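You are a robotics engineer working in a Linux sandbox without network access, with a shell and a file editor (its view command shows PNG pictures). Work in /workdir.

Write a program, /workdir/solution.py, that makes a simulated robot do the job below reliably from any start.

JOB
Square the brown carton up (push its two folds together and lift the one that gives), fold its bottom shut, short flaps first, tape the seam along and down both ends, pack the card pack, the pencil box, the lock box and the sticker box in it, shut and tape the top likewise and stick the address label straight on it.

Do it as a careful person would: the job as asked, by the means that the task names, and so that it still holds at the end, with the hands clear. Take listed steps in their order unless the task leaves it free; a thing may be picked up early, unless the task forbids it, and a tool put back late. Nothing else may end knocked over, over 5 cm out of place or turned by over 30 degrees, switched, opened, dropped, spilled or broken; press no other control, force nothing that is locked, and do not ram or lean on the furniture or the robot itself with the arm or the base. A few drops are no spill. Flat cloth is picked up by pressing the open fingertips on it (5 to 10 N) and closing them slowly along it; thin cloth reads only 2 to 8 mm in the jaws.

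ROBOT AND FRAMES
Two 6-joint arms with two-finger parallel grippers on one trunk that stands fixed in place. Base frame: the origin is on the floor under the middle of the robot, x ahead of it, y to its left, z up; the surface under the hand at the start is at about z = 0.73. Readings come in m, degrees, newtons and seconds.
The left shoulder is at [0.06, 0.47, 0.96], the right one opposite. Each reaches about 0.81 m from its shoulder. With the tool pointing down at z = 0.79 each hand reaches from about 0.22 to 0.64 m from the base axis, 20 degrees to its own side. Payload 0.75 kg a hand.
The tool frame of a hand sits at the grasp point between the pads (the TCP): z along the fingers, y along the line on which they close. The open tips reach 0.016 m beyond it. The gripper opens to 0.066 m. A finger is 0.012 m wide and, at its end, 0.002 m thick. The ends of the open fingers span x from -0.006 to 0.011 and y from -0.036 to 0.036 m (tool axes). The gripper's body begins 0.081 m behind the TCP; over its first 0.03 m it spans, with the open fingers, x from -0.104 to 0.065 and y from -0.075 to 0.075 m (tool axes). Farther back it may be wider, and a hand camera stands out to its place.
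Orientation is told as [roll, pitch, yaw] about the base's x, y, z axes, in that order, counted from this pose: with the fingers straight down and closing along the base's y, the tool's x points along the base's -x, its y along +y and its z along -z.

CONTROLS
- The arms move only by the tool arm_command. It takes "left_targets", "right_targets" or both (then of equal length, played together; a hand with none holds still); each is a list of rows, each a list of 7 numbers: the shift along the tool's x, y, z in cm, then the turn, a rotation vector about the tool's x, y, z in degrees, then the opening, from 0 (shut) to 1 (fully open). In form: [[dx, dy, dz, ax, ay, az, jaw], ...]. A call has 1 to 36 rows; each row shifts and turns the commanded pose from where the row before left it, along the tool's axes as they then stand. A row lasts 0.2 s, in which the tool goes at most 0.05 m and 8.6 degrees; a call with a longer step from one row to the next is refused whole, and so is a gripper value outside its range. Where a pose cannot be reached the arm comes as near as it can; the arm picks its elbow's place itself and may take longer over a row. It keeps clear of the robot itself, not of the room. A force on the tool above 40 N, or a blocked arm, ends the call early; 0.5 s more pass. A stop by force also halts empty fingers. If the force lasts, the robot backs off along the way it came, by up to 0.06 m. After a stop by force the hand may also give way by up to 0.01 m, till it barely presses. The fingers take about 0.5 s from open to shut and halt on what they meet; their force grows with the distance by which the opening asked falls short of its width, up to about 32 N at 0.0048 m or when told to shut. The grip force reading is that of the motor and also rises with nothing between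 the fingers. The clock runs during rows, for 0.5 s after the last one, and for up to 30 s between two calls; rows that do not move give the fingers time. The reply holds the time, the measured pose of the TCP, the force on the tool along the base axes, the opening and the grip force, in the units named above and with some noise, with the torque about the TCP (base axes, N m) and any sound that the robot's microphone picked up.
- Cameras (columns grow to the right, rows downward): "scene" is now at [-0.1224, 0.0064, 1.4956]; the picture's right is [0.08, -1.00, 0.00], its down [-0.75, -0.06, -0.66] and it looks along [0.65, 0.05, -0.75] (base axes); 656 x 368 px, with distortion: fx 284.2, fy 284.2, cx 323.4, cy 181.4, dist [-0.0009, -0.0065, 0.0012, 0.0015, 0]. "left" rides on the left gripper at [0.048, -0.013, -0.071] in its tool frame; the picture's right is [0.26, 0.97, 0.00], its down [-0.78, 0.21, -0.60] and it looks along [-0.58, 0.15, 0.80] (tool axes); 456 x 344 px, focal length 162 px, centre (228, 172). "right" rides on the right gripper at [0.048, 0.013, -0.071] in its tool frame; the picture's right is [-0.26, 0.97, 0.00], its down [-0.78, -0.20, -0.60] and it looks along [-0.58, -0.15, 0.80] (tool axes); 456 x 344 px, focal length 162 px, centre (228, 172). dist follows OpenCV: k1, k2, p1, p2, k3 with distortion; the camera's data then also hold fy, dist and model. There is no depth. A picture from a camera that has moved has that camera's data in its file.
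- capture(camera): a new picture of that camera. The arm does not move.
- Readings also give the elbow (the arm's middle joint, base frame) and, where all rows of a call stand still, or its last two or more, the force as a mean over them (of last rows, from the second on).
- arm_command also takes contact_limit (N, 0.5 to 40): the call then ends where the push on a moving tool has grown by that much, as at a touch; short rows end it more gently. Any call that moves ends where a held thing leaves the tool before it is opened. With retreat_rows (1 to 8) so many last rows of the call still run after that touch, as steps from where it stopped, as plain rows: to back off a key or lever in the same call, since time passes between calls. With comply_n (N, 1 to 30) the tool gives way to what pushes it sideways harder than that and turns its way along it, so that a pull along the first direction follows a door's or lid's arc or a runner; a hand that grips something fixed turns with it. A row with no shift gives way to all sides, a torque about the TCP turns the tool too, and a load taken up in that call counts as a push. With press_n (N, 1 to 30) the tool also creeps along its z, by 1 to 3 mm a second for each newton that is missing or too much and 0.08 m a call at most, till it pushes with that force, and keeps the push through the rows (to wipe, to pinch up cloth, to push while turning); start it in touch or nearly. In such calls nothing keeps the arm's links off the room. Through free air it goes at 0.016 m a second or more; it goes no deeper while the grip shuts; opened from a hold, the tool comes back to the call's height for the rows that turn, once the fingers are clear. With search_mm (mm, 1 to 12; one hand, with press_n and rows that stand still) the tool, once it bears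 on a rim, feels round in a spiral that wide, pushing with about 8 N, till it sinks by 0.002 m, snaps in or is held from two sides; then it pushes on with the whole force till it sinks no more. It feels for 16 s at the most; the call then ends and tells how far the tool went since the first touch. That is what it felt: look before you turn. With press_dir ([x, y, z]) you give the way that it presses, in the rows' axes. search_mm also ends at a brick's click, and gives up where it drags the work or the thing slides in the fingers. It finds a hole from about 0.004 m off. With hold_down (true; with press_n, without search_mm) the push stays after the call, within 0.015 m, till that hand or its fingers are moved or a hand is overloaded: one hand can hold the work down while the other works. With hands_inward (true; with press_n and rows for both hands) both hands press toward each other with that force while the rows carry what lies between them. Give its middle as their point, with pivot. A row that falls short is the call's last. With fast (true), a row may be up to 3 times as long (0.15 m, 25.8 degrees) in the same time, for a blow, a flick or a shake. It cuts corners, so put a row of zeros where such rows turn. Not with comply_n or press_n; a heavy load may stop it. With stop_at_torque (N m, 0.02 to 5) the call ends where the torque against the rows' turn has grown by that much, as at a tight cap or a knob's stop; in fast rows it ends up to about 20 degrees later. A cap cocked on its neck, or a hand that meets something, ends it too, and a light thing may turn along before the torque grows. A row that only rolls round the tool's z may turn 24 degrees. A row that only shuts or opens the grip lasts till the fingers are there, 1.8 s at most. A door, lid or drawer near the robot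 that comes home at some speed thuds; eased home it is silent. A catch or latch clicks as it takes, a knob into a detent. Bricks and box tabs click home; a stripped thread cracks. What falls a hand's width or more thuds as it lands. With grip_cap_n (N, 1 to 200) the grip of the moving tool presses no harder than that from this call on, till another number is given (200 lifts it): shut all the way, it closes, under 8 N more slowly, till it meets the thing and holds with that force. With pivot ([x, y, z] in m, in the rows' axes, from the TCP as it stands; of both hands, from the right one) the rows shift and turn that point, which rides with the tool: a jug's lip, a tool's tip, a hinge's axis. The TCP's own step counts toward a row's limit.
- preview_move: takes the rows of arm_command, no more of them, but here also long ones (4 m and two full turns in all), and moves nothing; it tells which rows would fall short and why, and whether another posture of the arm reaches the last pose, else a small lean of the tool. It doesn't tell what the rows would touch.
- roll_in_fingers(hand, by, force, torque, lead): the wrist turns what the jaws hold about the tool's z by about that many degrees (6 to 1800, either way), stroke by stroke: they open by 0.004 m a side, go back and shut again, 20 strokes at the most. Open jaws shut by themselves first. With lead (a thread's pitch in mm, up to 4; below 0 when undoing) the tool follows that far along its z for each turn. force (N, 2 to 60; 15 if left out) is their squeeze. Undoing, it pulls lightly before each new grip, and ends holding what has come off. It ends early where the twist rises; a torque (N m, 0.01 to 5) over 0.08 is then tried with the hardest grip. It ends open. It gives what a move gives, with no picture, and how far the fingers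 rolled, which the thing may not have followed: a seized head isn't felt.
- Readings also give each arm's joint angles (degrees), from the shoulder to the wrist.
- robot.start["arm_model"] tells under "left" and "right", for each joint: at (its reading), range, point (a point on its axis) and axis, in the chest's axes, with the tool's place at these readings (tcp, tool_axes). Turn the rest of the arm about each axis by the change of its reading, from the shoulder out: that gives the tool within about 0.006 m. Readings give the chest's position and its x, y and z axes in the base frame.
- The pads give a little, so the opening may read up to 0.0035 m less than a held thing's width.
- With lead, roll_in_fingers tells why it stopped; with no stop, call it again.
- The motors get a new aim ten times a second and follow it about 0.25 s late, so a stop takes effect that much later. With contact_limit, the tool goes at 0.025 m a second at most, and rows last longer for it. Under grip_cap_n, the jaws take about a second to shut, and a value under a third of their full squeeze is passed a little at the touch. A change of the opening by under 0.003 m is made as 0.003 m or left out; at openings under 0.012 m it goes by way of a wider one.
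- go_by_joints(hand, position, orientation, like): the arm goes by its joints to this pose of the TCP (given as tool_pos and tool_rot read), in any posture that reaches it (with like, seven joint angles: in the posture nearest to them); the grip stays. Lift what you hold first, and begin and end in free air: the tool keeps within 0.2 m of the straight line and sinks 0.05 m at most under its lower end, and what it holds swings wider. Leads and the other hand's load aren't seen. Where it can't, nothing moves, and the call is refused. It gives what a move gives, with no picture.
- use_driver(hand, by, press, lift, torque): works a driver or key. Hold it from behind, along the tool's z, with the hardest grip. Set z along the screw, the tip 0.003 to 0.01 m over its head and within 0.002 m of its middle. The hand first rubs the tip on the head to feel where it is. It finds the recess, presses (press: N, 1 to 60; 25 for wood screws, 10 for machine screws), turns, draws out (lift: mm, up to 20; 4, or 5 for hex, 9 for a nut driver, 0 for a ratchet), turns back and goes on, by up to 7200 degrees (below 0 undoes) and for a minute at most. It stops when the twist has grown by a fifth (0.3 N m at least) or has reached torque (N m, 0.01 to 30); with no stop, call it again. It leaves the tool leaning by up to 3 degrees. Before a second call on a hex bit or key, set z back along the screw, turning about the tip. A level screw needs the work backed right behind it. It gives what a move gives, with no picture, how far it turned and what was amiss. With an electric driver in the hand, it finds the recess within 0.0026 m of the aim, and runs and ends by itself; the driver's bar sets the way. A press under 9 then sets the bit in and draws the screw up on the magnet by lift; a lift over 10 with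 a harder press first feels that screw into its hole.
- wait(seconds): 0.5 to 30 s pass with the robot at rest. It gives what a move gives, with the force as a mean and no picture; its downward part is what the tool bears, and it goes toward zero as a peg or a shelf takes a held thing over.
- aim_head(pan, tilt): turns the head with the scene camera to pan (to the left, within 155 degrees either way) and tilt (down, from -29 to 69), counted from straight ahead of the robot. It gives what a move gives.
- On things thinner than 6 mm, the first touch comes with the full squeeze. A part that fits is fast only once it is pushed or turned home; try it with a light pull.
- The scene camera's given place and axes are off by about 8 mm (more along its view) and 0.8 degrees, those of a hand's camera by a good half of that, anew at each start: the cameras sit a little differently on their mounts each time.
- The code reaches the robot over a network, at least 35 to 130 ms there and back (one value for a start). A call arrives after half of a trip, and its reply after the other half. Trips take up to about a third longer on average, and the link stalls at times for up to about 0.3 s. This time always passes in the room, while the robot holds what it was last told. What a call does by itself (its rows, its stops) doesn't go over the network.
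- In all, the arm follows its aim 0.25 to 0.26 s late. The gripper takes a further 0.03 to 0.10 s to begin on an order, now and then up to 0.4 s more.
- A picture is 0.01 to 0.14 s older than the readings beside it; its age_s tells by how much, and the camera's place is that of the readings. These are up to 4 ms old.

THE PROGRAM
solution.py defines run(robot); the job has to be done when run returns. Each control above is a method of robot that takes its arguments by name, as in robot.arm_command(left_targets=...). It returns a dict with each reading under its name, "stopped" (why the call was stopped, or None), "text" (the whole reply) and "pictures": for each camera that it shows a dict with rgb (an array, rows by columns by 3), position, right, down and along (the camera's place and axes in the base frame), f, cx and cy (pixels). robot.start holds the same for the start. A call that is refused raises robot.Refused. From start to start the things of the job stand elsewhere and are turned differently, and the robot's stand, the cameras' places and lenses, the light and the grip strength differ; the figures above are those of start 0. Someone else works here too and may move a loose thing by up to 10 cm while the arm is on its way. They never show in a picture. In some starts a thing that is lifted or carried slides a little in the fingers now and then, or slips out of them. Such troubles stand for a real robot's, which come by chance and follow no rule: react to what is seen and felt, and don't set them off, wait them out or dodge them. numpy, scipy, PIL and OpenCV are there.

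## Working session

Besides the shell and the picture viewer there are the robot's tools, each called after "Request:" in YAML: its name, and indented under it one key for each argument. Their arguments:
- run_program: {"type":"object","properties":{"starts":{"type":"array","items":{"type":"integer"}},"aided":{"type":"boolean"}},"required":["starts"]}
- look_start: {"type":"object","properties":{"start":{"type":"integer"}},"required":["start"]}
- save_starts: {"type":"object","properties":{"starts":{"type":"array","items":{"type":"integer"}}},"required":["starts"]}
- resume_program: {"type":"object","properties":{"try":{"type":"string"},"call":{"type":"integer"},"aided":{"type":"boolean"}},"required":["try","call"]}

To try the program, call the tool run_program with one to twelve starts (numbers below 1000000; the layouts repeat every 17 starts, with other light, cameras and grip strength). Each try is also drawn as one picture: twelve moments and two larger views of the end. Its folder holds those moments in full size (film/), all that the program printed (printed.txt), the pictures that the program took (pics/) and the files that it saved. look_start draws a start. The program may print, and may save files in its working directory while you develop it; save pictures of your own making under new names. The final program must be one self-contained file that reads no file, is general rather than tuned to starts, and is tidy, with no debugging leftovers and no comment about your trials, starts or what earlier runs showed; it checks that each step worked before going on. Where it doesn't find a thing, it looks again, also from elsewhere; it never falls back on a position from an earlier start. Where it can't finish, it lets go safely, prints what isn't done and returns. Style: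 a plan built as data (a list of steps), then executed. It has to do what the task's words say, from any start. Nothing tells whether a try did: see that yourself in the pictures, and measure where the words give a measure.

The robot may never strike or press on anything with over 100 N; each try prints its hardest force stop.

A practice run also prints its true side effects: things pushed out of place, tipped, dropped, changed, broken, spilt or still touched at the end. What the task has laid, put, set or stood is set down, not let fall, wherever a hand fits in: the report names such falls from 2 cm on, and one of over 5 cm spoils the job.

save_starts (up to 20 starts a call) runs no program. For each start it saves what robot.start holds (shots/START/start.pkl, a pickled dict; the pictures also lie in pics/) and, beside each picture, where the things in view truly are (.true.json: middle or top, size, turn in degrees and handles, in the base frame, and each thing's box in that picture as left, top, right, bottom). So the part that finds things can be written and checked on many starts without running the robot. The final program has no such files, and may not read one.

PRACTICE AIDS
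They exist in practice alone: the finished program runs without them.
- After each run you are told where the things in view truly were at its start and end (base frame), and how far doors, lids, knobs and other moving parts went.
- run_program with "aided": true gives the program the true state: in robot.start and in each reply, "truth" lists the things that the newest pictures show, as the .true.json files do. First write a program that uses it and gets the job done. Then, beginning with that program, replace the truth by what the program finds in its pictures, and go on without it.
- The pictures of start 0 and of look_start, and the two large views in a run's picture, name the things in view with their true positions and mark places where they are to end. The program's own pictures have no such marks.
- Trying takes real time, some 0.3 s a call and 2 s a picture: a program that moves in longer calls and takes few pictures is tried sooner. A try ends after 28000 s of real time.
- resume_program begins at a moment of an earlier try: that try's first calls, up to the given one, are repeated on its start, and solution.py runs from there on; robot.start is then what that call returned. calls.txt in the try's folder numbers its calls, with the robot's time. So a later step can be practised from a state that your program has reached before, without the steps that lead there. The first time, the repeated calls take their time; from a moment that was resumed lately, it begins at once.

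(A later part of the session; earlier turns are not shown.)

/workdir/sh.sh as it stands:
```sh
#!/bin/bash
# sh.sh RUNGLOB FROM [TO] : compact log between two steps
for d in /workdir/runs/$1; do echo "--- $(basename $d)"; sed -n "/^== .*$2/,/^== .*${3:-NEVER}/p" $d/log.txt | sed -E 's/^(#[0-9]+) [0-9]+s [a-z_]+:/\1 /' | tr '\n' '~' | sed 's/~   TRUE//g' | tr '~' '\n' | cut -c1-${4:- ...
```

```bash
cd /workdir && cat src/74_fold.py src/76_tape.py src/90_plan.py
```

```text
# ---------------------------------------------------------------- folding the flaps

SLACK, HOLD_DOWN = 0.014, 14.0


def pinch_flaps(job, *flaps):
    """Takes these flaps between the fingertips: the left long one firmly, others lightly."""
    hands, carton = job.hands, job.carton
    holds = {FLAP_HANDS[flap]: flap_pinch(place_of(carton), flap, carton.flaps[flap], carton.skew, firm=flap == 0)[0] for flap in flaps}
    wide = 1 if flaps[0] % 2 else 0.7
    hands.travel({hand: hands.hovering(hand, backed(hold, 0.035), 0.02) for hand, hold in holds.items()}, {hand: wide for hand in holds})
    hands.move(holds, step=0.012)
    hands.grip({hand: 0 for hand in holds}, 200 if flaps == (0,) else 8)
    if any(hands.gap(hand) < 0.001 for hand in holds):
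        hands.grip({hand: wide for hand in holds})
        hands.move({hand: backed(hold, 0.05) for hand, hold in holds.items()})
        raise Trouble("a flap is not between the fingers")


def swing_flaps(job, goals, firm=(0, 0), braced=None):
    """Turns flaps inward to these angles. Firm tells how the pinch begins and ends; braced is where the left hand holds the carton."""
    hands, place, paths, jaws, ends = job.hands, place_of(job.carton), {}, {}, {}
    count = 2 + int(max(*(abs(goal - job.carton.flaps[flap]) / 4 for flap, goal in goals.items()), 14 * (firm[0] - firm[1])))
    for flap, goal in goals.items():
        hand = FLAP_HANDS[flap]
        for share in shares(count):
            angle, held = np.interp(share, (0, 1), (job.carton.flaps[flap], goal)), np.interp(share, (0, 1), firm)
            ends[hand], way, jaw = flap_pinch(place, flap, angle, slack=SLACK * (held < 1), firm=held)
            push = (unit(way - 1.5 * Z) if flap == 0 else way) * (7.5, 4.5)[flap % 2] * np.clip(0.3 + angle / 20, 0.3, 1) * min(1, 4 * (1 - held))
            paths.setdefault(hand, []).append(pressing(hand, ends[hand], push))
            jaws.setdefault(hand, []).append(jaw * (held < 1))
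            if braced is not None:
                paths.setdefault("left", []).append(pressing("left", braced, -0.5 * push * [1, 1, 0] - HOLD_DOWN * Z))
    free = hands.play(paths, jaws, grip_cap_n=200)
    job.note_carton(flaps=tuple(goals.get(flap, angle) for flap, angle in enumerate(job.carton.flaps)))
    if not free or any(apart(hands.at(hand), end)[0] > 0.025 for hand, end in ends.items()):
        raise Trouble("a flap has jammed")


def hold_down(job, x):
    """Moves the left hand's fingers over to this place on the shut flaps, and presses there."""
    hands, place = job.hands, place_of(job.carton)
    here = app(inv(place), hands.tips("left"))[0]
    hands.move({"left": [holding(place, here), holding(place, here, 0.024), holding(place, x, 0.024), holding(place, x)]}, step=0.012)
    hands.move({"left": pressing("left", holding(place, x), -HOLD_DOWN * Z)}, step=0.01)


def fold_short_flaps(job):
    """Squares the carton and turns it to its working spot by its short flaps, and folds them in."""
    hands, start, goal = job.hands, job.carton, job.chosen["working"]
    pinch_flaps(job, 1, 3)
    states = [start._replace(skew=start.skew * (1 - share)) for share in shares(3)]
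    states += [start._replace(skew=0.0, spot=start.spot + (goal - start.spot) * share) for share in shares(10)]
    hands.move({FLAP_HANDS[flap]: [flap_pinch(place_of(state), flap, 0, state.skew)[0] for state in states] for flap in (1, 3)}, step=0.01, turn=4)
    job.note_carton(states[-1], flaps=(start.flaps[0], 0, start.flaps[2], 0))
    for angle in (30, 102):
        swing_flaps(job, {1: angle, 3: angle})


def fold_long_flaps(job):
    """The right hand keeps both short flaps down until the left long flap is over them; then it folds the other."""
    hands, place = job.hands, place_of(job.carton)
    near, way, _ = flap_pinch(place, 1, 104, slack=-0.022)
    leaving = [raised(flap_pinch(place, 3, angle, slack=SLACK)[0], up) for angle, up in ((70, 0.015), (40, 0.05))]
    hands.move({"left": pressing("left", near, 4 * way), "right": [*leaving, toggle(place, 0.045, -0.02, 0.1)]}, {"left": 0}, step=0.02)
    hands.grip({"right": 1})
    hands.move({"right": [pressing("right", toggle(place, 0.045, y, z), -force * Z) for y, z, force in
                          ((-0.02, 0.05, 0), (-0.018, -0.008, 4), (0, -0.014, 6))]}, step=0.008)
    hands.move({"left": raised(backed(near, 0.07), 0.045)}, step=0.02)
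    pinch_flaps(job, 0)
    swing_flaps(job, {0: 42}, (1, 1))
    hands.grip({"right": 0.3})
    hands.move({"right": [toggle(place, *way) for way in TOGGLE_OUT]}, step=0.012, turn=5)
    swing_flaps(job, {0: 50}, (1, 1))
    swing_flaps(job, {0: 62}, (1, 0))
    swing_flaps(job, {0: 88})
    hands.move({"left": [pressing("left", holding(place, 0.03), -force * Z) for force in (8, HOLD_DOWN)]}, {"left": 0}, step=0.008, turn=5)
    pinch_flaps(job, 2)
    for angle in (30, 88):
        swing_flaps(job, {2: angle}, braced=holding(place, 0.03))
    hands.move({"right": pressing("right", straddling(place), -11 * Z)}, {"right": 0.62}, step=0.008, turn=4)
    hold_down(job, -0.016)
    hands.move({"right": [straddling(place), raised(straddling(place), 0.06)]}, step=0.015)
    hands.rest("right")
    job.note_carton(flaps=(88, 90, 72, 90))
    if not job.see_carton("right", flaps=(3, 1, 16, 1)) or min(job.carton.flaps[::2]) < 80:
        raise Trouble("the long flaps are not shut")
    job.note_carton(flaps=SHUT)


# ---------------------------------------------------------------- taping

GUN_WEIGHT, GUN_MIDDLE = 4.0, np.array([0.03, -0.01, 0])
GRIP_GIVE = 11.0  # degrees per N m by which the gun turns in the fingers


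def hold_gun(job, hold):
    job.gun_hold = hold
    job.hands.load["right"] = Load(GUN_WEIGHT, app(inv(hold), GUN_MIDDLE), app(inv(hold), GUN_POINTS))


def take_gun(job):
    hands = job.hands
    grip_at = lambda spot: raised(on_table(spot), GUN_HEIGHT) @ GUN_GRIP
    for _ in range(3):
        spot = job.spots["gun"]
        hands.travel({"right": hands.hovering("right", grip_at(spot), 0.075)}, {"right": 1})
        if np.linalg.norm((job.look_for("gun", "right") - spot)[:2]) > 0.015:
            continue
        grip = grip_at(job.spots["gun"])
        hands.move({"right": raised(grip, 0.045)}, step=0.02)
        hands.settle("right")
        hands.move({"right": grip}, step=0.012)
        hands.grip({"right": 0})
        if abs(hands.gap("right") - HANDLE[1][1]) < 0.003:
            job.note("gun", None)
            hold_gun(job, GUN_HANGING)
            hands.move({"right": [raised(grip, 0.07), hands.hovering("right", grip, 0.16)]}, step=0.012)
            return
        hands.grip({"right": 1})
        hands.move({"right": raised(grip, 0.06)}, step=0.02)
    raise Trouble("the tape gun would not be gripped")


def see_gun_in_hand(job):
    hands = job.hands
    views = [hands.view(name) for name in ("right", "scene")]
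    hold = lambda values: nudged(job.gun_hold, values)
    fit = Fit(views, lambda values: gun_shape(hands.at("right") @ inv(hold(values))), np.zeros(6), [0.005, 0.001, 0.005, 2, 8, 2])
    if fit.score < 0.35:
        raise Trouble("the tape gun does not sit in the hand as it should")
    hold_gun(job, hold(fit.values))


def stroke(along):
    """The roller's place (y, z), the surface's normal and the gun's raise at a distance along the tape; 0 is the middle of the seam."""
    edge, corner = HALF_LONG + BOARD, ROLLER_RADIUS * np.pi / 2
    turn = np.sign(along) * np.clip((abs(along) - edge) / corner, 0, 1) * np.pi / 2
    normal = np.array([0, np.sin(turn), np.cos(turn)])
    point = np.array([0, np.clip(along, -edge, edge), LID - max(0, abs(along) - edge - corner)]) + ROLLER_RADIUS * normal
    return point, normal, np.interp(along, (-0.17, -0.13, -0.1, 0.04, 0.11, 0.13), (80, 72, 56, 54, 32, 28))


def rolling(job, along, force, off=0.0, extra=0.0):
    """The aim that presses the roller on this point of the stroke, and the moment that the wrist then feels."""
    place = place_of(job.carton)
    point, normal, raise_by = stroke(along)
    gun = gun_at(place, *(point + off * normal)[1:], raise_by + extra)
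    pose, push, axis = gun @ job.gun_hold, -force * place[:3, :3] @ normal, place[:3, 0]
    moment = (np.cross(app(gun, ROLLER) - pose[:3, 3], -push) + np.cross(app(gun, GUN_MIDDLE) - pose[:3, 3], -GUN_WEIGHT * Z)) @ axis
    pose = T(pose[:3, 3], rotm(-axis * GRIP_GIVE * (moment - np.clip(moment, -0.3, 0.3))) @ pose[:3, :3])
    return pressing("right", pose, push, app(inv(job.gun_hold), ROLLER)), moment


def tape(job):
    hands = job.hands
    start = rolling(job, -0.18, 0, 0.02)[0]
    hands.travel({"right": raised(start, 0.09)})
    see_gun_in_hand(job)
    start = rolling(job, -0.18, 0, 0.02)[0]
    hands.move({"right": [raised(start, 0.09), start]}, step=0.02)
    hands.settle("right")
    for force in (0, 3, 6):
        hands.move({"right": rolling(job, -0.18, force)[0]}, step=0.006)
    at = -0.18
    for to in (-0.155, -0.13, -0.1, -0.05, 0.015, 0.06, 0.105, 0.13, 0.155, 0.18):
        print("to", to, "M", round(rolling(job, to, 6.5)[1], 2))
        hands.move({"right": [rolling(job, along, 6.5)[0] for along in sweep(at, to, 0.005)]}, step=0.006, turn=3)
        at = to
        if to == 0.015:
            hold_down(job, 0.052)
    for extra in (8, 16):
        hands.move({"right": rolling(job, at, 5, extra=extra)[0]}, step=0.008, turn=3)
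    hands.move({"right": [rolling(job, at, 0, 0.025, 16)[0], raised(rolling(job, at, 0, 0.025, 25)[0], 0.1)]}, step=0.012)
    hands.move({"left": holding(place_of(job.carton), 0.06, 0.06)})
    hands.travel({"right": raised(start, 0.12)})
    hands.view("scene")


# ---------------------------------------------------------------- the plan

Step = namedtuple("Step", "name action back", defaults=(0,))  # after a trouble the work goes on from so many steps back
PLAN = [
    Step("look over the table", survey),
    Step("choose where to work", choose_spots),
    Step("make room", make_room),
    Step("bring the flat carton into reach", slide_flat),
    Step("square the carton up", square_up, 1),
    Step("stand it bottom up", stand_up),
    Step("fold the bottom's short flaps", fold_short_flaps),
    Step("fold the bottom's long flaps", fold_long_flaps, 1),
    Step("take the tape gun", take_gun),
    Step("tape the bottom", tape),
]
TRIES = 3


def carry_out(job, at=0):
    """Works through the plan; gives the steps that are not done."""
    troubles = [0] * len(PLAN)
    while at < len(PLAN):
        try:
            PLAN[at].action(job)
            at += 1
        except (Trouble, job.hands.robot.Refused) as trouble:
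            print(f"Trouble in the step '{PLAN[at].name}': {trouble}")
            troubles[at] += 1
            if troubles[at] == TRIES:
                break
            at -= PLAN[at].back
    return PLAN[at:]


def run(robot):
    undone = carry_out(Job(robot))
    print("Not done: " + "; ".join(step.name for step in undone) if undone else "The job is done.")
```

```bash
cd /workdir && cat src/50_hands.py src/60_holds.py src/45_carton.py
```

```text
# ---------------------------------------------------------------- moving the hands

REST = {"left": np.array([15.0, -15, 120, 10, 65, 0]), "right": np.array([15.0, -15, 120, 10, 65, 0])}
Load = namedtuple("Load", "weight middle points")
NO_LOAD = Load(0.0, np.zeros(3), np.zeros((0, 3)))


def rows_between(a, b, step, turn):
    return max(1, int(np.ceil(max(apart(a, b) / (step, turn)) - 1e-6)))


def joint_line(hand, *stations):
    """Poses along straight lines in joint space."""
    poses = []
    for a, b in zip(stations, stations[1:]):
        count = 1 + int(max(np.abs(b - a).max() / 9, *apart(pose_at(hand, a), pose_at(hand, b)) / (0.036, 7.2)))
        poses += [pose_at(hand, a + (b - a) * share) for share in shares(count)]
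    return poses


class Hands:
    """Moves the arms. Poses here are true ones: the joints' offsets and friction are allowed for."""

    def __init__(self, robot):
        self.robot, self.reading, self.heard = robot, robot.start, ""
        self.offsets = {hand: np.zeros(6) for hand in SIDE}
        self.mount = {hand: inv(self.read(hand)) @ camera_place(robot.start["pictures"][hand]) for hand in SIDE}
        self.camera_error = {camera: np.zeros(6) for camera in ("scene", *SIDE)}
        self.sent = {hand: self.read(hand) for hand in SIDE}
        self.aim = dict(self.sent)
        self.jaw = {hand: min(1.0, self.gap(hand) / WIDE_OPEN) for hand in SIDE}
        self.heading = {hand: np.zeros(6) for hand in SIDE}
        self.trim = {hand: np.zeros(6) for hand in SIDE}
        self.load = {hand: NO_LOAD for hand in SIDE}
        self.room = {}

    # readings

    def read(self, hand):
        turn = Rotation.from_euler("xyz", self.reading[hand + "_tool_rot"], degrees=True).as_matrix()
        return T(self.reading[hand + "_tool_pos"], turn @ DOWN)

    def true(self, hand, read_pose, offsets=None):
        joints, load = joints_for(hand, read_pose)[0], self.load[hand]
        flex = JOINT_FLEX * joint_torques(hand, joints, -load.weight * Z, load.middle)
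        return pose_at(hand, joints + flex + (self.offsets[hand] if offsets is None else offsets))

    def at(self, hand):
        return self.true(hand, self.read(hand))

    def tips(self, hand):
        return app(self.at(hand), 0.016 * Z)

    def gap(self, hand):
        return self.reading[hand + "_finger_gap"]

    def moment(self, hand):
        return np.array(self.reading[hand + "_moment"])

    def call(self, control, **arguments):
        reply = getattr(self.robot, control)(**arguments)
        if "left_tool_pos" in reply:
            self.reading = reply
        self.heard += " " + str(reply.get("heard", ""))
        return reply

    # pictures

    def camera(self, name, told, error=None, offsets=None):
        """Where a camera truly is when it is told to be there."""
        error = self.camera_error[name] if error is None else error
        if name == "scene":
            return nudged(told, error)
        return self.true(name, told @ inv(self.mount[name]), offsets) @ nudged(self.mount[name], error)

    def view(self, name):
        picture = self.call("capture", camera=name)["pictures"][name]
        view = View(picture, self.camera(name, camera_place(picture)))
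        view.name, view.told = name, camera_place(picture)
        return view

    # moves

    def anchor(self, hand):
        """Makes the robot's commanded pose a known one."""
        angles = Rotation.from_matrix(self.read(hand)[:3, :3] @ DOWN).as_euler("xyz", degrees=True)
        self.sent[hand], self.aim[hand] = self.read(hand), self.at(hand)
        self.call("go_by_joints", hand=hand, position=self.read(hand)[:3, 3].tolist(), orientation=angles.tolist())

    def orders(self, hand, poses):
        """The poses to command so that the hand truly follows these."""
        before, heading, load, out = joints_for(hand, self.aim[hand])[0], self.heading[hand], self.load[hand], []
        for pose in poses:
            joints, spare = joints_for(hand, pose)
            if spare < -6 or np.abs(joints - before).max() > 200:
                raise Trouble(f"the {hand} arm cannot reach {pose[:3, 3].round(3)} that way")
            heading = np.clip(heading + (joints - before) / 0.3, -1, 1)
            bearing = (JOINT_GIVE + JOINT_FLEX) * joint_torques(hand, joints, load.weight * Z, load.middle)
            bearing += JOINT_SAG * joint_torques(hand, joints, Z, -0.1 * Z)
            extra = JOINT_LAG * heading + bearing + self.trim[hand] - self.offsets[hand]
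            out.append(pose_at(hand, joints + extra))
            before = joints
        self.heading[hand] = heading
        return out

    def play(self, paths, jaws=None, **options):
        """Runs one pose a row for each hand; a jaw is one value or one a row. False if a force stopped it."""
        count = max(map(len, paths.values()))
        padded = lambda values: list(values) + [values[-1]] * (count - len(values))
        jaws = {hand: padded(np.atleast_1d((jaws or {}).get(hand, self.jaw[hand]))) for hand in paths}
        orders = {hand: self.orders(hand, padded(poses)) for hand, poses in paths.items()}
        done = 0
        while done < count:
            rows, last, source = {hand: [] for hand in paths}, dict(self.sent), []
            for k in range(done, count):
                parts = max(rows_between(last[hand], orders[hand][k], 0.049, 8.5) for hand in paths)
                if source and len(source) + parts > 36:
                    break
                for hand in paths:
                    start = last[hand]
                    for share in shares(parts):
                        pose = mix(start, orders[hand][k], share)
                        change, last[hand] = inv(last[hand]) @ pose, pose
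                        rows[hand].append([*map(float, change[:3, 3] * 100), *map(float, rotv(change[:3, :3])), float(jaws[hand][k])])
                source += [k] * parts
            reply = self.call("arm_command", **{hand + "_targets": rows[hand] for hand in paths}, **options)
            self.sent, done = last, source[-1] + 1
            self.jaw.update({hand: jaws[hand][done - 1] for hand in paths})
            short = [key.split()[0] for key in reply if "out of reach" in key]
            for hand in paths if reply["stopped"] else short:
                self.sent[hand], self.aim[hand] = self.read(hand), self.at(hand)
            if short:
                raise Trouble(f"the {short[0]} arm fell short of its aim")
            if reply["stopped"] and "held thing left" not in reply["stopped"]:
                return False
            for hand in paths:
                if reply["stopped"] and hand in reply["stopped"].split(":")[0] and self.load[hand].weight:
                    self.load[hand] = NO_LOAD
                    raise Trouble(f"what the {hand} hand carried has slipped out of its fingers")
            if reply["stopped"]:
                done = source[int(reply["stopped"].split("row ")[1].split()[0].strip(":")) - 1]
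        self.aim.update({hand: poses[-1] for hand, poses in paths.items()})
        return True

    def move(self, ways, jaws=None, step=0.035, turn=7.0, hold=0, **options):
        """Straight lines through the poses; the hands keep in step from pose to pose."""
        ways = {hand: [way] if isinstance(way, np.ndarray) else list(way) for hand, way in ways.items()}
        paths = {hand: [self.aim[hand]] for hand in ways}
        for k in range(max(map(len, ways.values()))):
            goals = {hand: way[min(k, len(way) - 1)] for hand, way in ways.items()}
            count = max(rows_between(paths[hand][-1], goal, step, turn) for hand, goal in goals.items())
            for hand, goal in goals.items():
                start = paths[hand][-1]
                paths[hand] += [mix(start, goal, share) for share in shares(count)]
        if not self.play({hand: path[1:] + path[-1:] * hold for hand, path in paths.items()}, jaws, **options):
            raise Trouble("a move was stopped by a force")

    def grip(self, jaws, force=200):
        rows = 3 if force > 30 else 6
        self.play({hand: [self.aim[hand]] * rows for hand in jaws}, jaws, grip_cap_n=force)

    def settle(self, *hands, within=0.002):
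        """Takes out what the hands still miss their aim by; for hands in free air."""
        for doubt in (0.5, 0.0):
            off = [hand for hand in hands if np.linalg.norm(self.tips(hand) - app(self.aim[hand], 0.016 * Z)) > within]
            for hand in off:
                miss = joints_for(hand, self.aim[hand])[0] - joints_for(hand, self.at(hand))[0]
                reversal = (np.sign(miss) - self.heading[hand]) * (np.abs(miss) > 0.15)
                self.heading[hand] = self.heading[hand] + reversal
                self.trim[hand] = np.clip(self.trim[hand] + miss * (np.abs(miss) > 0.15) - doubt * reversal * JOINT_LAG, -3, 3)
            if off:
                self.play({hand: [self.aim[hand]] for hand in off})

    # free ways

    def points(self, hand, pose, jaw=None):
        return np.vstack([hand_points(pose, self.jaw[hand] if jaw is None else jaw), app(pose, self.load[hand].points)])

    def spare(self, hand, pose):
        """How many degrees the joints keep from their ends."""
        joints, spare = joints_for(hand, pose)
        return min(spare + 4, joints_for(hand, pose_at(hand, joints - self.offsets[hand]))[1])

    def hovering(self, hand, pose, by):
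        """The pose raised by this much, leaning toward the shoulder as far as the arm needs to reach it."""
        point = app(pose, 0.016 * Z) + by * Z
        axis = unit(np.cross(Z, shoulder(hand) - point))
        poses = [tip(point, rotm(axis * lean) @ pose[:3, :3]) for lean in range(0, 31, 3)]
        return max(poses, key=lambda pose: min(self.spare(hand, pose), 8))

    def clearance(self, hand, poses, jaw=None, ignore=(), other=None):
        """The least room along the poses: from the table, the robot, the things on the table and the other hand."""
        own = np.vstack([self.points(hand, pose, jaw) for pose in poses])
        arm = np.vstack([forearm_points(hand, joints_for(hand, pose)[0]) for pose in poses])
        room = [min(self.spare(hand, pose) for pose in poses) * 0.006, own[:, 2].min() - TABLE + 0.012, off_the_robot(own) + 0.012]
        for name, boxes in self.room.items():
            for box in boxes if name not in ignore else ():
                room += [box_distance(own, *box).min(), box_distance(arm, *box).min() - 0.03]
        if other is not None:
            theirs = self.points(OTHER[hand], other)
            their_arm = forearm_points(OTHER[hand], joints_for(OTHER[hand], other)[0])
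            room += [cdist(own, theirs).min() - 0.025, cdist(own, their_arm).min() - 0.04, cdist(arm, theirs).min() - 0.04]
        return min(room)

    def route(self, hand, goal, jaw, ignore=(), other=None):
        """The shortest of many ways to the goal that keeps clear of everything known."""
        start = self.aim[hand]
        other = self.aim[OTHER[hand]] if other is None else other
        room = lambda poses: self.clearance(hand, poses, jaw, ignore, other)
        ends = room([start]), room([goal])
        first, last = joints_for(hand, start)[0], joints_for(hand, goal)[0]
        random = np.random.default_rng(0)
        near = lambda pose, back, up: joints_for(hand, raised(backed(pose, back), up))[0]
        exits = [(0, 0), (0, 0.05), (0.04, 0.02), (0, 0.1), (0.06, 0.08), (0, 0.17)]
        middles = [[], [REST[hand]], [(first + last) / 2 - [12, 12, 0, 0, 0, 0]]]
        middles += [[(first + last) / 2 + random.normal(size=6) * [18, 18, 18, 25, 20, 25]] for _ in range(8)]
        ways = [[first, *([near(start, *a)] if any(a) else []), *middle, *([near(goal, *b)] if any(b) else []), last]
                for a in exits for b in exits for middle in middles]
        ways.sort(key=lambda way: np.abs(np.diff(way, axis=0) * [2, 2, 1.5, 1, 1, 1]).max(1).sum())
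        best = (-np.inf, None)
        for way in ways:
            poses = joint_line(hand, *way)
            slack = 0.0
            for pose in poses[::-1]:
                needed = min(0.022, *(end - 0.002 + 0.3 * apart(pose, place)[0] for end, place in zip(ends, (start, goal))))
                slack = min(slack, room([pose]) - needed)
                if slack < best[0]:
                    break
            if slack >= 0:
                return poses
            if slack > best[0]:
                best = (slack, poses)
        if best[0] < -0.012:
            raise Trouble(f"no free way for the {hand} hand to {goal[:3, 3].round(3)}")
        return best[1]

    def travel(self, goals, jaws=None, ignore=()):
        """Takes the hands through free air to their goals, together where their ways keep apart."""
        jaws = jaws or {}
        wide = {hand: max(self.jaw[hand], jaws.get(hand, 0)) for hand in goals}
        for hand in goals:
            self.trim[hand] = np.zeros(6)
        batches = [{hand: None} for hand in goals]
        if len(goals) == 2:
            paths = {hand: self.route(hand, goal, wide[hand], ignore, goals[OTHER[hand]]) for hand, goal in goals.items()}
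            pairs = [[path[min(k, len(path) - 1)] for path in paths.values()] for k in range(max(map(len, paths.values())))]
            if all(cdist(*map(self.points, paths, pair)).min() > 0.05 for pair in pairs):
                batches = [paths]
        for batch in batches:
            paths = {hand: path or self.route(hand, goals[hand], wide[hand], ignore) for hand, path in batch.items()}
            if not self.play(paths, jaws):
                raise Trouble("a hand met something on its way")

    def rest(self, *hands):
        self.travel({hand: pose_at(hand, REST[hand]) for hand in hands or SIDE})


# ---------------------------------------------------------------- where the hands go on the carton

END = {"left": 1.0, "right": -1.0}
DIAGONAL = 36.0
TIP_CORNER = (-0.006, 0, 0.016)
ROLLER, ROLLER_RADIUS = np.array([0.141, -0.05, 0]), 0.0125
GUN_GRIP = T([-0.046, -0.017, -0.002], Ry(-20) @ DOWN @ Rz(180))
GUN_HANGING = T([-0.046, -0.018, -0.003], Ry(-38) @ DOWN @ Rz(180))


def fold_touch(flat, hand, y, z, lean):
    """Both fingertips against one fold of the flat carton, their heels no lower than the table."""
    return flat @ tip([0, y, max(z, 0.016 * np.sin(np.radians(lean)) + 0.003 * (hand == "right"))], Rz(-90 * END[hand]) @ Ry(-lean) @ DOWN, TIP_CORNER)


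def opening(flat, angle, roll, leans, force):
    """Both hands pushing on the folds while the carton opens to this angle, rolled over its right lower crease."""
    crease = np.array([-HALF_LONG, BOARD])
    left = crease + (2 * HALF_LONG + BOARD) * Rz(roll)[:2, 0] - [0, 0.002 - roll * 0.0003]
    right = crease + (2 * HALF_WIDE + BOARD) * Rz(180 - angle + roll)[:2, 0] - [0, 0.006 - roll * 0.0003]
    push = flat[:3, :3] @ [0, *unit(left - right) * force]
    pushes = -push * [1, 1, 0] - 0.15 * force * Z, push
    return {hand: (fold_touch(flat, hand, *point, lean), push) for hand, point, lean, push in zip(SIDE, (left, right), leans, pushes)}


def roof_pinch(skew, pitch=30):
    """The right hand on the upper bottom flap of the lying carton, in the carton's place; the flap bends with the pitch."""
    hinge = (HALF_WIDE + BOARD / 2) * Rz(skew)[:, 0] + [0, -0.005, LONG_HINGE]
    return T(hinge, Ry(pitch)) @ T((FLAP - 0.012) * Z, Ry(90) @ Rz(25) @ pointing(X, -Z))


def flap_pinch(place, flap, angle, skew=0.0, slack=0.0, firm=0.0):
    """The outer fingertip on a flap, whose end clears the inner finger by the slack; in a firm pinch the fingers lie along it.

    Gives the pose, the way that the finger pushes, and the jaws' opening.
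    """
    along, reach, tilt, leans = {0: (-0.086, 0.05, -12 - 18 * firm, (25, 6, 22, 44, 44)),
                                 2: (-0.012, 0.056, 0, (25, 6, 20, 28, 28))}.get(flap, (0, 0.054, 0, (30, 6, 24, 43, 48)))
    lean = np.interp(angle, (-40, 0, 45, 90, 115), leans) * (1 - firm) - angle * firm
    across = np.radians(min(abs(angle + lean), 90))
    gap = BOARD * np.cos(across) + (FLAP - reach) * np.sin(across) + slack
    hinge = place @ T(turn=Rz(90 * flap - 90)) @ T([along, (HALF_WIDE, HALF_LONG)[flap % 2], (LONG_HINGE, SHORT_HINGE)[flap % 2]], Rz(skew))
    pose = hinge @ tip(Rx(angle) @ [0, BOARD, reach], Rx(-lean) @ Ry(tilt) @ DOWN, (0, gap / 2, 0.016))
    return pose @ T(turn=Rz(180 * (flap > 0))), -hinge[:3, :3] @ Rx(angle) @ Y, gap / WIDE_OPEN


def toggle(place, x, y, z, lean=33, away=0):
    """The right hand's open fingers over both short flaps, leaning over the right wall."""
    return place @ tip([x, y, SHORT_HINGE + z], Rx(away) @ Ry(-lean) @ DOWN)


def straddling(place):
    """The right hand's open fingers, one on each long flap."""
    return place @ tip([0, -0.012, LID], Rz(-90) @ DOWN)


def holding(place, x, z=0.0, y=0.06):
    """The left hand's shut fingers laid over the shut flaps."""
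    return place @ tip([x, y, LID + 0.002 + z], Rz(-90) @ Rx(-60) @ Ry(-12) @ DOWN)


def item_grip(turn, pitch, along=0.0, height=0.005):
    """The fingers on the long sides of a box, in the box's place."""
    return T(turn=Rz(turn)) @ tip([along, 0, height + 0.006 * abs(np.sin(np.radians(pitch)))], Ry(pitch) @ DOWN)


def stack_place(place, end, height):
    """The place of a box in the carton, in the half toward this end."""
    return place @ T([0, end * 0.0505, 2 * BOARD - ON_BOTTOM + height], Rz(-90 * end))


def spreading(place, hand, angle):
    """Shut fingers inside a long flap, pushing it outward to this angle; the left hand has the right flap."""
    side = place @ T(turn=Rz(90 + 90 * END[hand]))
    return side @ tip([HALF_WIDE, 0, LONG_HINGE] + Ry(-angle) @ [-0.004, 0, 0.058], Rx(12 - 12 * END[hand]) @ Ry(12) @ DOWN)


def gun_at(place, y, z, raise_by, x=0.0):
    """The gun's place with its roller's middle there and its handle raised toward the near end."""
    turn = np.array([-Y, Z, -X]).T @ Rz(-raise_by)
    return place @ T(np.array([x, y, z]) - turn @ ROLLER, turn)


def corner_grip(line, hand, roll, pitch, off=0.0):
    """Open fingers round an upright edge of the carton; the line's x runs through two such edges."""
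    end = END[hand]
    turn = pointing(-end * X, end * Y)
    turn = turn if turn[2, 0] > 0 else turn @ Rz(180)
    return line @ T(turn=Rx(-roll)) @ T([end * 0.102, 0, 0], Rz(DIAGONAL - 45)) @ tip([end * off, 0, 0], Ry(-end * pitch) @ turn)


# ---------------------------------------------------------------- the opened carton

# Its place is the middle of its four walls: y along the seam toward the near end, x toward the left long wall.
HALF_WIDE, HALF_LONG, FLAP = 0.075, 0.105, 0.076
SHORT_HINGE, LONG_HINGE, LID, BOARD = 0.042, 0.046, 0.049, 0.004
ON_FLAPS, ON_BOTTOM = LONG_HINGE + FLAP, LID
Carton = namedtuple("Carton", "spot skew flaps height lying", defaults=(False,))
OPEN, SHUT = (0.0,) * 4, (90.0,) * 4  # the upper flaps: left, near, right, far; inward counts up


def place_of(carton):
    if carton.lying:
        skew = np.radians(carton.skew)
        return on_table(carton.spot) @ T([0, HALF_WIDE * np.sin(skew), BOARD + HALF_WIDE * np.cos(skew)], Ry(-90))
    return raised(on_table(carton.spot), carton.height)


def panels_of(carton):
    """Walls and flaps as parallelograms, each beginning with its hinge."""
    across, along = HALF_WIDE * Rz(carton.skew)[:, 0] + BOARD / 2 * X, (HALF_LONG + BOARD / 2) * Y
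    corners = np.array([across - along, across + along, along - across, -across - along])
    panels = []
    for k, angle in enumerate(np.radians(carton.flaps)):
        start, end, hinge = corners[k], corners[(k + 1) % 4], (LONG_HINGE, SHORT_HINGE)[k % 2] * Z
        run = unit(end - start)
        panels.append([start - hinge, end - hinge, end + hinge, start + hinge])
        swings = [(hinge, np.cos(angle) * Z + np.sin(angle) * np.cross(Z, run))] if k % 2 == 0 or min(carton.flaps[::2]) < 75 else []
        for level, way in swings + ([(-hinge, -Z)] if carton.height == ON_FLAPS else []):
            a, b = start + level + BOARD * run * (k % 2), end + level - BOARD * run * (k % 2)
            panels.append([a, b, b + FLAP * way, a + FLAP * way])
    return app(place_of(carton), panels)


def carton_shape(carton):
    panels = panels_of(carton)
    return outline(panels), panels


def carton_box(carton):
    place = on_table(carton.spot)
    points = app(inv(place), panels_of(carton).reshape(-1, 3))
    low, high = points.min(0), points.max(0)
    return place @ T((low + high) / 2 * [1, 1, 0]), (*(high - low + BOARD)[:2], high[2] + BOARD)
```

```bash
cd /workdir && cat src/20_arm.py src/65_job.py; ls runs | tail -5; ./sh.sh '086*' 'long flaps' NEVER 200 | tail -30
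```

```text
# ---------------------------------------------------------------- the arms' build

SIDE = {"left": -1.0, "right": 1.0}
OTHER = {"left": "right", "right": "left"}
UPPER_ARM, FOREARM, HAND, ELBOW_BEND = 0.3059, 0.3, 0.1997, 11.31
JOINT_RANGE = np.array([[-175, 175], [-104, 70], [2, 158], [-175, 175], [6, 126], [-175, 175]], float)
JOINT_GIVE = np.array([0.6, 0.22, 0.3, 0.9, 0.35, 2.5])  # degrees per N m
JOINT_FLEX = np.array([0.0, 0.1, 0.0, 0.6, 0.0, 0.0])  # the same, but hidden from the motors
JOINT_LAG = np.array([0.26, 0.5, 0.5, 0.15, 0.13, 0.37])  # friction keeps a joint this far behind
JOINT_SAG = np.array([0.0, 1.87, 2.08, 4.3, 3.2, 0.0])  # degrees per metre of lever of the hand's own weight
WIDE_OPEN = 0.066
HAND_BODY = np.array([[x, y, -depth] for x, half, depths in (
    (0.065, 0.03, (0.055, 0.09)), (0.04, 0.03, (0.055,)), (-0.104, 0.025, (0.089, 0.12)), (-0.082, 0.025, (0.089,)),
    (-0.06, 0.025, (0.089, 0.12)), (0.02, 0.075, (0.081, 0.111)), (-0.02, 0.075, (0.081, 0.111)), (0.03, 0.04, (0.081,)),
    (-0.03, 0.04, (0.081,)), (0.035, 0.035, (0.14, 0.17, 0.2)), (-0.035, 0.035, (0.14, 0.17, 0.2)))
    for y in (-half, 0, half) for depth in depths])


def shoulder(hand):
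    return np.array([0.06, -0.47 * SIDE[hand], 0.96])


def chain(hand, joints):
    """The tool's pose, and a point and the axis of each joint."""
    side, top = SIDE[hand], shoulder(hand)
    waist = Rz(side * joints[0])
    elbow = top + UPPER_ARM * (waist @ Ry(joints[1] + ELBOW_BEND))[:, 2]
    fore = waist @ Ry(joints[1] + joints[2])
    wrist = elbow + FOREARM * fore[:, 2]
    bent = fore @ Rz(side * joints[3]) @ Ry(joints[4])
    tool = bent @ Rz(side * joints[5])
    axes = np.array([side * Z, waist[:, 1], waist[:, 1], side * fore[:, 2], bent[:, 1], side * tool[:, 2]])
    return T(wrist + HAND * tool[:, 2], tool), np.array([top, top, elbow, wrist, wrist, wrist]), axes


def pose_at(hand, joints):
    return chain(hand, joints)[0]


def joints_for(hand, pose):
    """The joints that give this pose, or the nearest to it, and how many degrees they have to spare."""
    side = SIDE[hand]
    wrist = pose[:3, 3] - HAND * pose[:3, 2] - shoulder(hand)
    reach = np.linalg.norm(wrist)
    cosine = min(1.0, (reach ** 2 - UPPER_ARM ** 2 - FOREARM ** 2) / (2 * UPPER_ARM * FOREARM))
    elbow = np.arccos(max(cosine, -1))
    lean = np.arctan2(np.hypot(*wrist[:2]), wrist[2]) - np.arctan2(FOREARM * np.sin(elbow), UPPER_ARM + FOREARM * cosine)
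    waist, lean, elbow = np.degrees([np.arctan2(wrist[1], wrist[0]), lean, elbow])
    rest = (Rz(waist) @ Ry(lean + elbow)).T @ pose[:3, :3]
    roll, bend, spin = np.degrees([np.arctan2(rest[1, 2], rest[0, 2]), np.arccos(np.clip(rest[2, 2], -1, 1)),
                                   np.arctan2(rest[2, 1], -rest[2, 0])])
    joints = np.array([side * waist, lean - ELBOW_BEND, elbow + ELBOW_BEND, side * roll, bend, side * spin])
    spare = min((joints - JOINT_RANGE[:, 0]).min(), (JOINT_RANGE[:, 1] - joints).min(), (0.602 - reach) * 600)
    return joints, spare


def joint_torques(hand, joints, force, on_tool):
    """What a force on a point of the tool does to the joints."""
    pose, points, axes = chain(hand, joints)
    return np.cross(axes, app(pose, on_tool) - points) @ np.asarray(force, float)


def pressing(hand, pose, push, on_tool=(0, 0, 0.016)):
    """The aim that keeps the soft arm at this pose while it pushes with this force."""
    joints, spare = joints_for(hand, pose)
    if spare < -3:
        return pose
    return pose_at(hand, joints + (JOINT_GIVE + JOINT_FLEX) * joint_torques(hand, joints, push, on_tool))


def finger_points(jaw):
    half = jaw * WIDE_OPEN / 2
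    return np.array([[x * (0.006 + 0.28 * back), side * (half + 0.003 + 0.27 * back), 0.016 - back]
                     for back in np.linspace(0, 0.072, 5) for x in (-1, 1) for side in (-1, 1)])


def hand_points(pose, jaw):
    return app(pose, np.vstack([HAND_BODY, finger_points(jaw)]))


def forearm_points(hand, joints):
    elbow, wrist = chain(hand, joints)[1][2:4]
    return elbow + (wrist - elbow) * np.linspace(0, 1, 9)[:, None]


def off_the_robot(points):
    """How far points keep from the plate that the arms stand on."""
    return np.maximum(points[..., 0] - 0.185, points[..., 2] - 0.86).min()


# ---------------------------------------------------------------- what is known of the table

THINGS = ("flat", "gun", "feeder", *ITEMS)
UNSEEN = {"things": [(on_table([0.45, 0, 0]), (0.56, 1.4, 0.08))], "leaflet": [(on_table([0.7, -0.2, 0]), (0.22, 0.6, 0.3))]}


class Job:
    def __init__(self, robot):
        self.hands = Hands(robot)
        self.hands.room = dict(UNSEEN)
        self.spots, self.packed, self.chosen = {}, {}, {}
        self.table = self.carton = None

    def note(self, name, spot):
        """Takes down where a thing lies; None when it has left the table."""
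        if spot is None:
            self.spots.pop(name, None)
            self.hands.room.pop(name, None)
        else:
            self.spots[name], self.hands.room[name] = np.array(spot, float), boxes_of(name, spot)

    def note_carton(self, carton=None, **changes):
        self.carton = (carton or self.carton)._replace(**changes)
        self.hands.room["carton"] = [carton_box(self.carton)]

    def outlooks(self, *free):
        """Sets of views: from where the cameras are, then with the free hands at other places."""
        yield [self.hands.view(name) for name in ("scene", *free)]
        for k in (None, 1, 3, 5):
            try:
                self.hands.travel({hand: pose_at(hand, REST[hand] if k is None else SURVEY[hand][k]) for hand in free})
            except Trouble:
                continue
            yield [self.hands.view(name) for name in ("scene", *free)]

    def look_for(self, name, *free):
        for views in self.outlooks(*free):
            spot = find(views, name, self.spots.get(name))
            if spot is not None:
                self.note(name, spot)
                return spot
        raise Trouble(f"the {name} is nowhere to be seen")

    def see_carton(self, *cameras, shift=0.01, skew=1.0, flaps=3.0):
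        """Fits the carton to new pictures; the numbers tell how sure its last state is. False if it isn't there."""
        views = [self.hands.view(name) for name in ("scene", *cameras)]
        state = lambda values: self.carton._replace(spot=values[:3], skew=values[3], flaps=tuple(values[4:]))
        fit = Fit(views, lambda values: carton_shape(state(values)), [*self.carton.spot, self.carton.skew, *self.carton.flaps],
                  [shift, shift, shift * 400, skew, *np.broadcast_to(flaps, 4)])
        if fit.score < 0.4 or fit.seen < 20:
            return False
        self.note_carton(state(fit.values))
        return True

    def on_top(self, points):
        """How far points keep inside the table's edge."""
        return (app(inv(self.table), points)[:, :2] * [1, -1]).min()

    def room_at(self, drawn, spot):
        """The room that a sketch laid at a spot leaves to each thing and to the robot's own limits."""
        place = on_table(spot)
        points = app(place, drawn.points)
        room = {name: min(box_distance(points, *box).min() for box in self.hands.room[name]) for name in self.spots if name != "flat"}
        room["reach"] = 0.003 * min(self.hands.spare(hand, place @ pose) for hand, pose in drawn.poses)
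        room["robot"] = min(off_the_robot(hand_points(place @ pose, 1)) for _, pose in drawn.poses) + 0.012
        room["table"] = self.on_top(app(place, drawn.feet))
        return room

    def merit(self, drawn, spot):
        """Up to 2 cm of room counts; a box that has to be moved aside costs a little."""
        room = self.room_at(drawn, spot)
        fixed = np.minimum([value for name, value in room.items() if name not in ITEMS], 0.02)
        return fixed.min() + 0.1 * fixed.sum() - 0.0015 * sum(room.get(name, 1) < 0.012 for name in ITEMS)

    def choose(self, stage, xs, ys, turns, cost=lambda spot: 0):
        spots = map(np.array, itertools.product(xs, ys, turns))
        self.chosen[stage] = max(spots, key=lambda spot: self.merit(SKETCHES[stage], spot) - cost(spot))

    def reserved(self):
        """Points that the coming stages will take up, down at the small boxes' height."""
        places = [(on_table(spot), SKETCHES[stage]) for stage, spot in self.chosen.items()]
        if "flat" in self.spots:
            places.append((mix(on_table(self.spots["flat"]), on_table(self.chosen["popping"]), 0.5), sketch([], [box_points(FLAT_MIDDLE, FLAT_SIZE)], None)))
        return np.vstack([app(place, drawn.points[drawn.points[:, 2] < 0.055]) for place, drawn in places])


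def survey(job):
    """Finds all things, and tunes the arms and cameras to them."""
    hands = job.hands
    hands.call("aim_head", pan=-6, tilt=50)
    for hand in SIDE:
        hands.anchor(hand)
    hands.rest()
    views = [hands.view("scene")]
    for stations in zip(*SURVEY.values()):
        hands.travel({hand: pose_at(hand, joints) for hand, joints in zip(SIDE, stations)})
        views += [hands.view(hand) for hand in SIDE]
    spots = {name: spot for name in THINGS for spot in [find(views[:1], name)] if spot is not None}
    spots = tune(hands, views, spots)
    job.table = find_table(views[0])
    spots.update(feeder=find(views[:1], "feeder"), leaflet=find_leaflet(views[0]))
    for name in THINGS:
        if spots.get(name) is None:
            spots[name] = job.look_for(name, *SIDE)
    hands.room = {"leaflet": UNSEEN["leaflet"]} if spots["leaflet"] is None else {}
    for name, spot in spots.items():
        job.note(name, spot)


082_start14
083_start14
084_start14
085_start14
086_start14
--- 086_start14
== 125 [7] fold the bottom's long flaps
#126 move l 346,-62,886 e 1,-1,2 F 3,-6,1 g 0.0 | r 437,-80,1005 e 0,2,-3 F 6,6,1 g 36.3 |   BBF=-2 FTF=2 LBF=111 LW=87 RBF=56 at 395,-95,899 yaw 55
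#128 grip r 438,-80,1004 e 1,2,-3 F 6,4,1 g 66.0 | 
#129 move r 421,-75,884 e 4,-0,5 F 0,-1,4 g 66.0 |   BBF=-2 LBF=111 LW=88 RBF=117 at 393,-94,851 yaw 54
#131 move l 305,-35,984 e -2,-0,-5 F 2,-6,-2 g 0.0 |   BBF=-2 FTF=2 LBF=103 LW=87 RBF=117 at 393,-92,851 yaw 54
#133 travel l 352,27,1013 e -2,-3,1 F -3,5,-1 g 46.6 | 
#134 move l 367,18,962 e -1,-1,-0 F 1,-0,2 g 46.6 | 
#135 grip l 370,21,960 e 2,2,-1 F -1,3,6 g 2.6 | 
#136 swing_flaps l 344,-16,946 e 2,2,-0 F -2,11,1 g 2.6 | 
#137 grip r 417,-74,879 e 0,0,-0 F -0,-1,2 g 19.8 | 
#138 move r 429,-134,1026 e 0,2,-3 F 1,0,-3 g 19.8 |   BBF=38 LBF=82 LW=87 RBF=96 at 399,-98,856 yaw 56
#140 swing_flaps l 342,-24,944 e 3,0,4 F -1,10,2 g 2.9 | 
#141 swing_flaps l 344,-27,944 e 9,0,14 F 4,-3,9 g 39.2 | 
#142 swing_flaps l 345,-29,925 e 8,-3,17 F 3,-0,13 g 37.8 | 
#143 move l 359,-32,907 e -7,-16,37 F -1,-2,24 g 0.0 |   BBF=90 LBF=90 LW=87 RBF=90 at 394,-114,851 yaw 59
#145 travel r 364,-173,1023 e 0,0,-2 F 5,5,2 g 46.0 | 
#146 move r 367,-170,971 e 2,-0,0 F 1,0,3 g 46.0 | 
#147 grip r 365,-173,967 e -1,-3,-3 F -2,-3,5 g 5.9 | 
#148 swing_flaps r 386,-142,962 e -0,-6,-3 F -2,-4,3 g 33.0 | l 362,-29,907 e 5,-6,36 F -7,12,24 g 0.0 | 
#149 swing_flaps r 401,-119,922 e 2,2,12 F -5,-3,16 g 35.2 | l 364,-26,907 e -1,-9,37 F -6,10,26 g 0.0 | 
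#150 move r 408,-108,916 e 3,3,19 F -6,-7,16 g 40.9 |   BBF=90 BTF=5 FBF=90 LBF=90 LW=87 RBF=90 at 399,-108,851 yaw 59
#152 move l 361,-54,906 e 14,12,-5 F 1,11,4 g 0.0 |   BBF=90 BTF=14 FBF=90 LBF=90 LW=87 RBF=90 at 412,-123,850 yaw 72
#154 move l 361,-54,906 e 20,-0,38 F 3,9,24 g 0.0 |   BBF=90 BTF=14 FBF=90 LBF=90 LW=87 RBF=90 at 412,-123,850 yaw 72
#156 move r 411,-108,972 e 1,-1,-5 F 1,1,-3 g 41.1 |   BBF=90 BTF=10 FBF=52 FTF=3 LBF=90 LW=87 RBF=90 at 410,-129,851 yaw 72
#158 travel r 349,-360,994 e 2,0,1 F 5,2,1 g 41.1 | 
Trouble the long flaps are not shut  BBF=90 BTF=10 FBF=52 FTF=3 LBF=90 LW=88 RBF=90 at 408,-129,852 yaw 72
real 126
```

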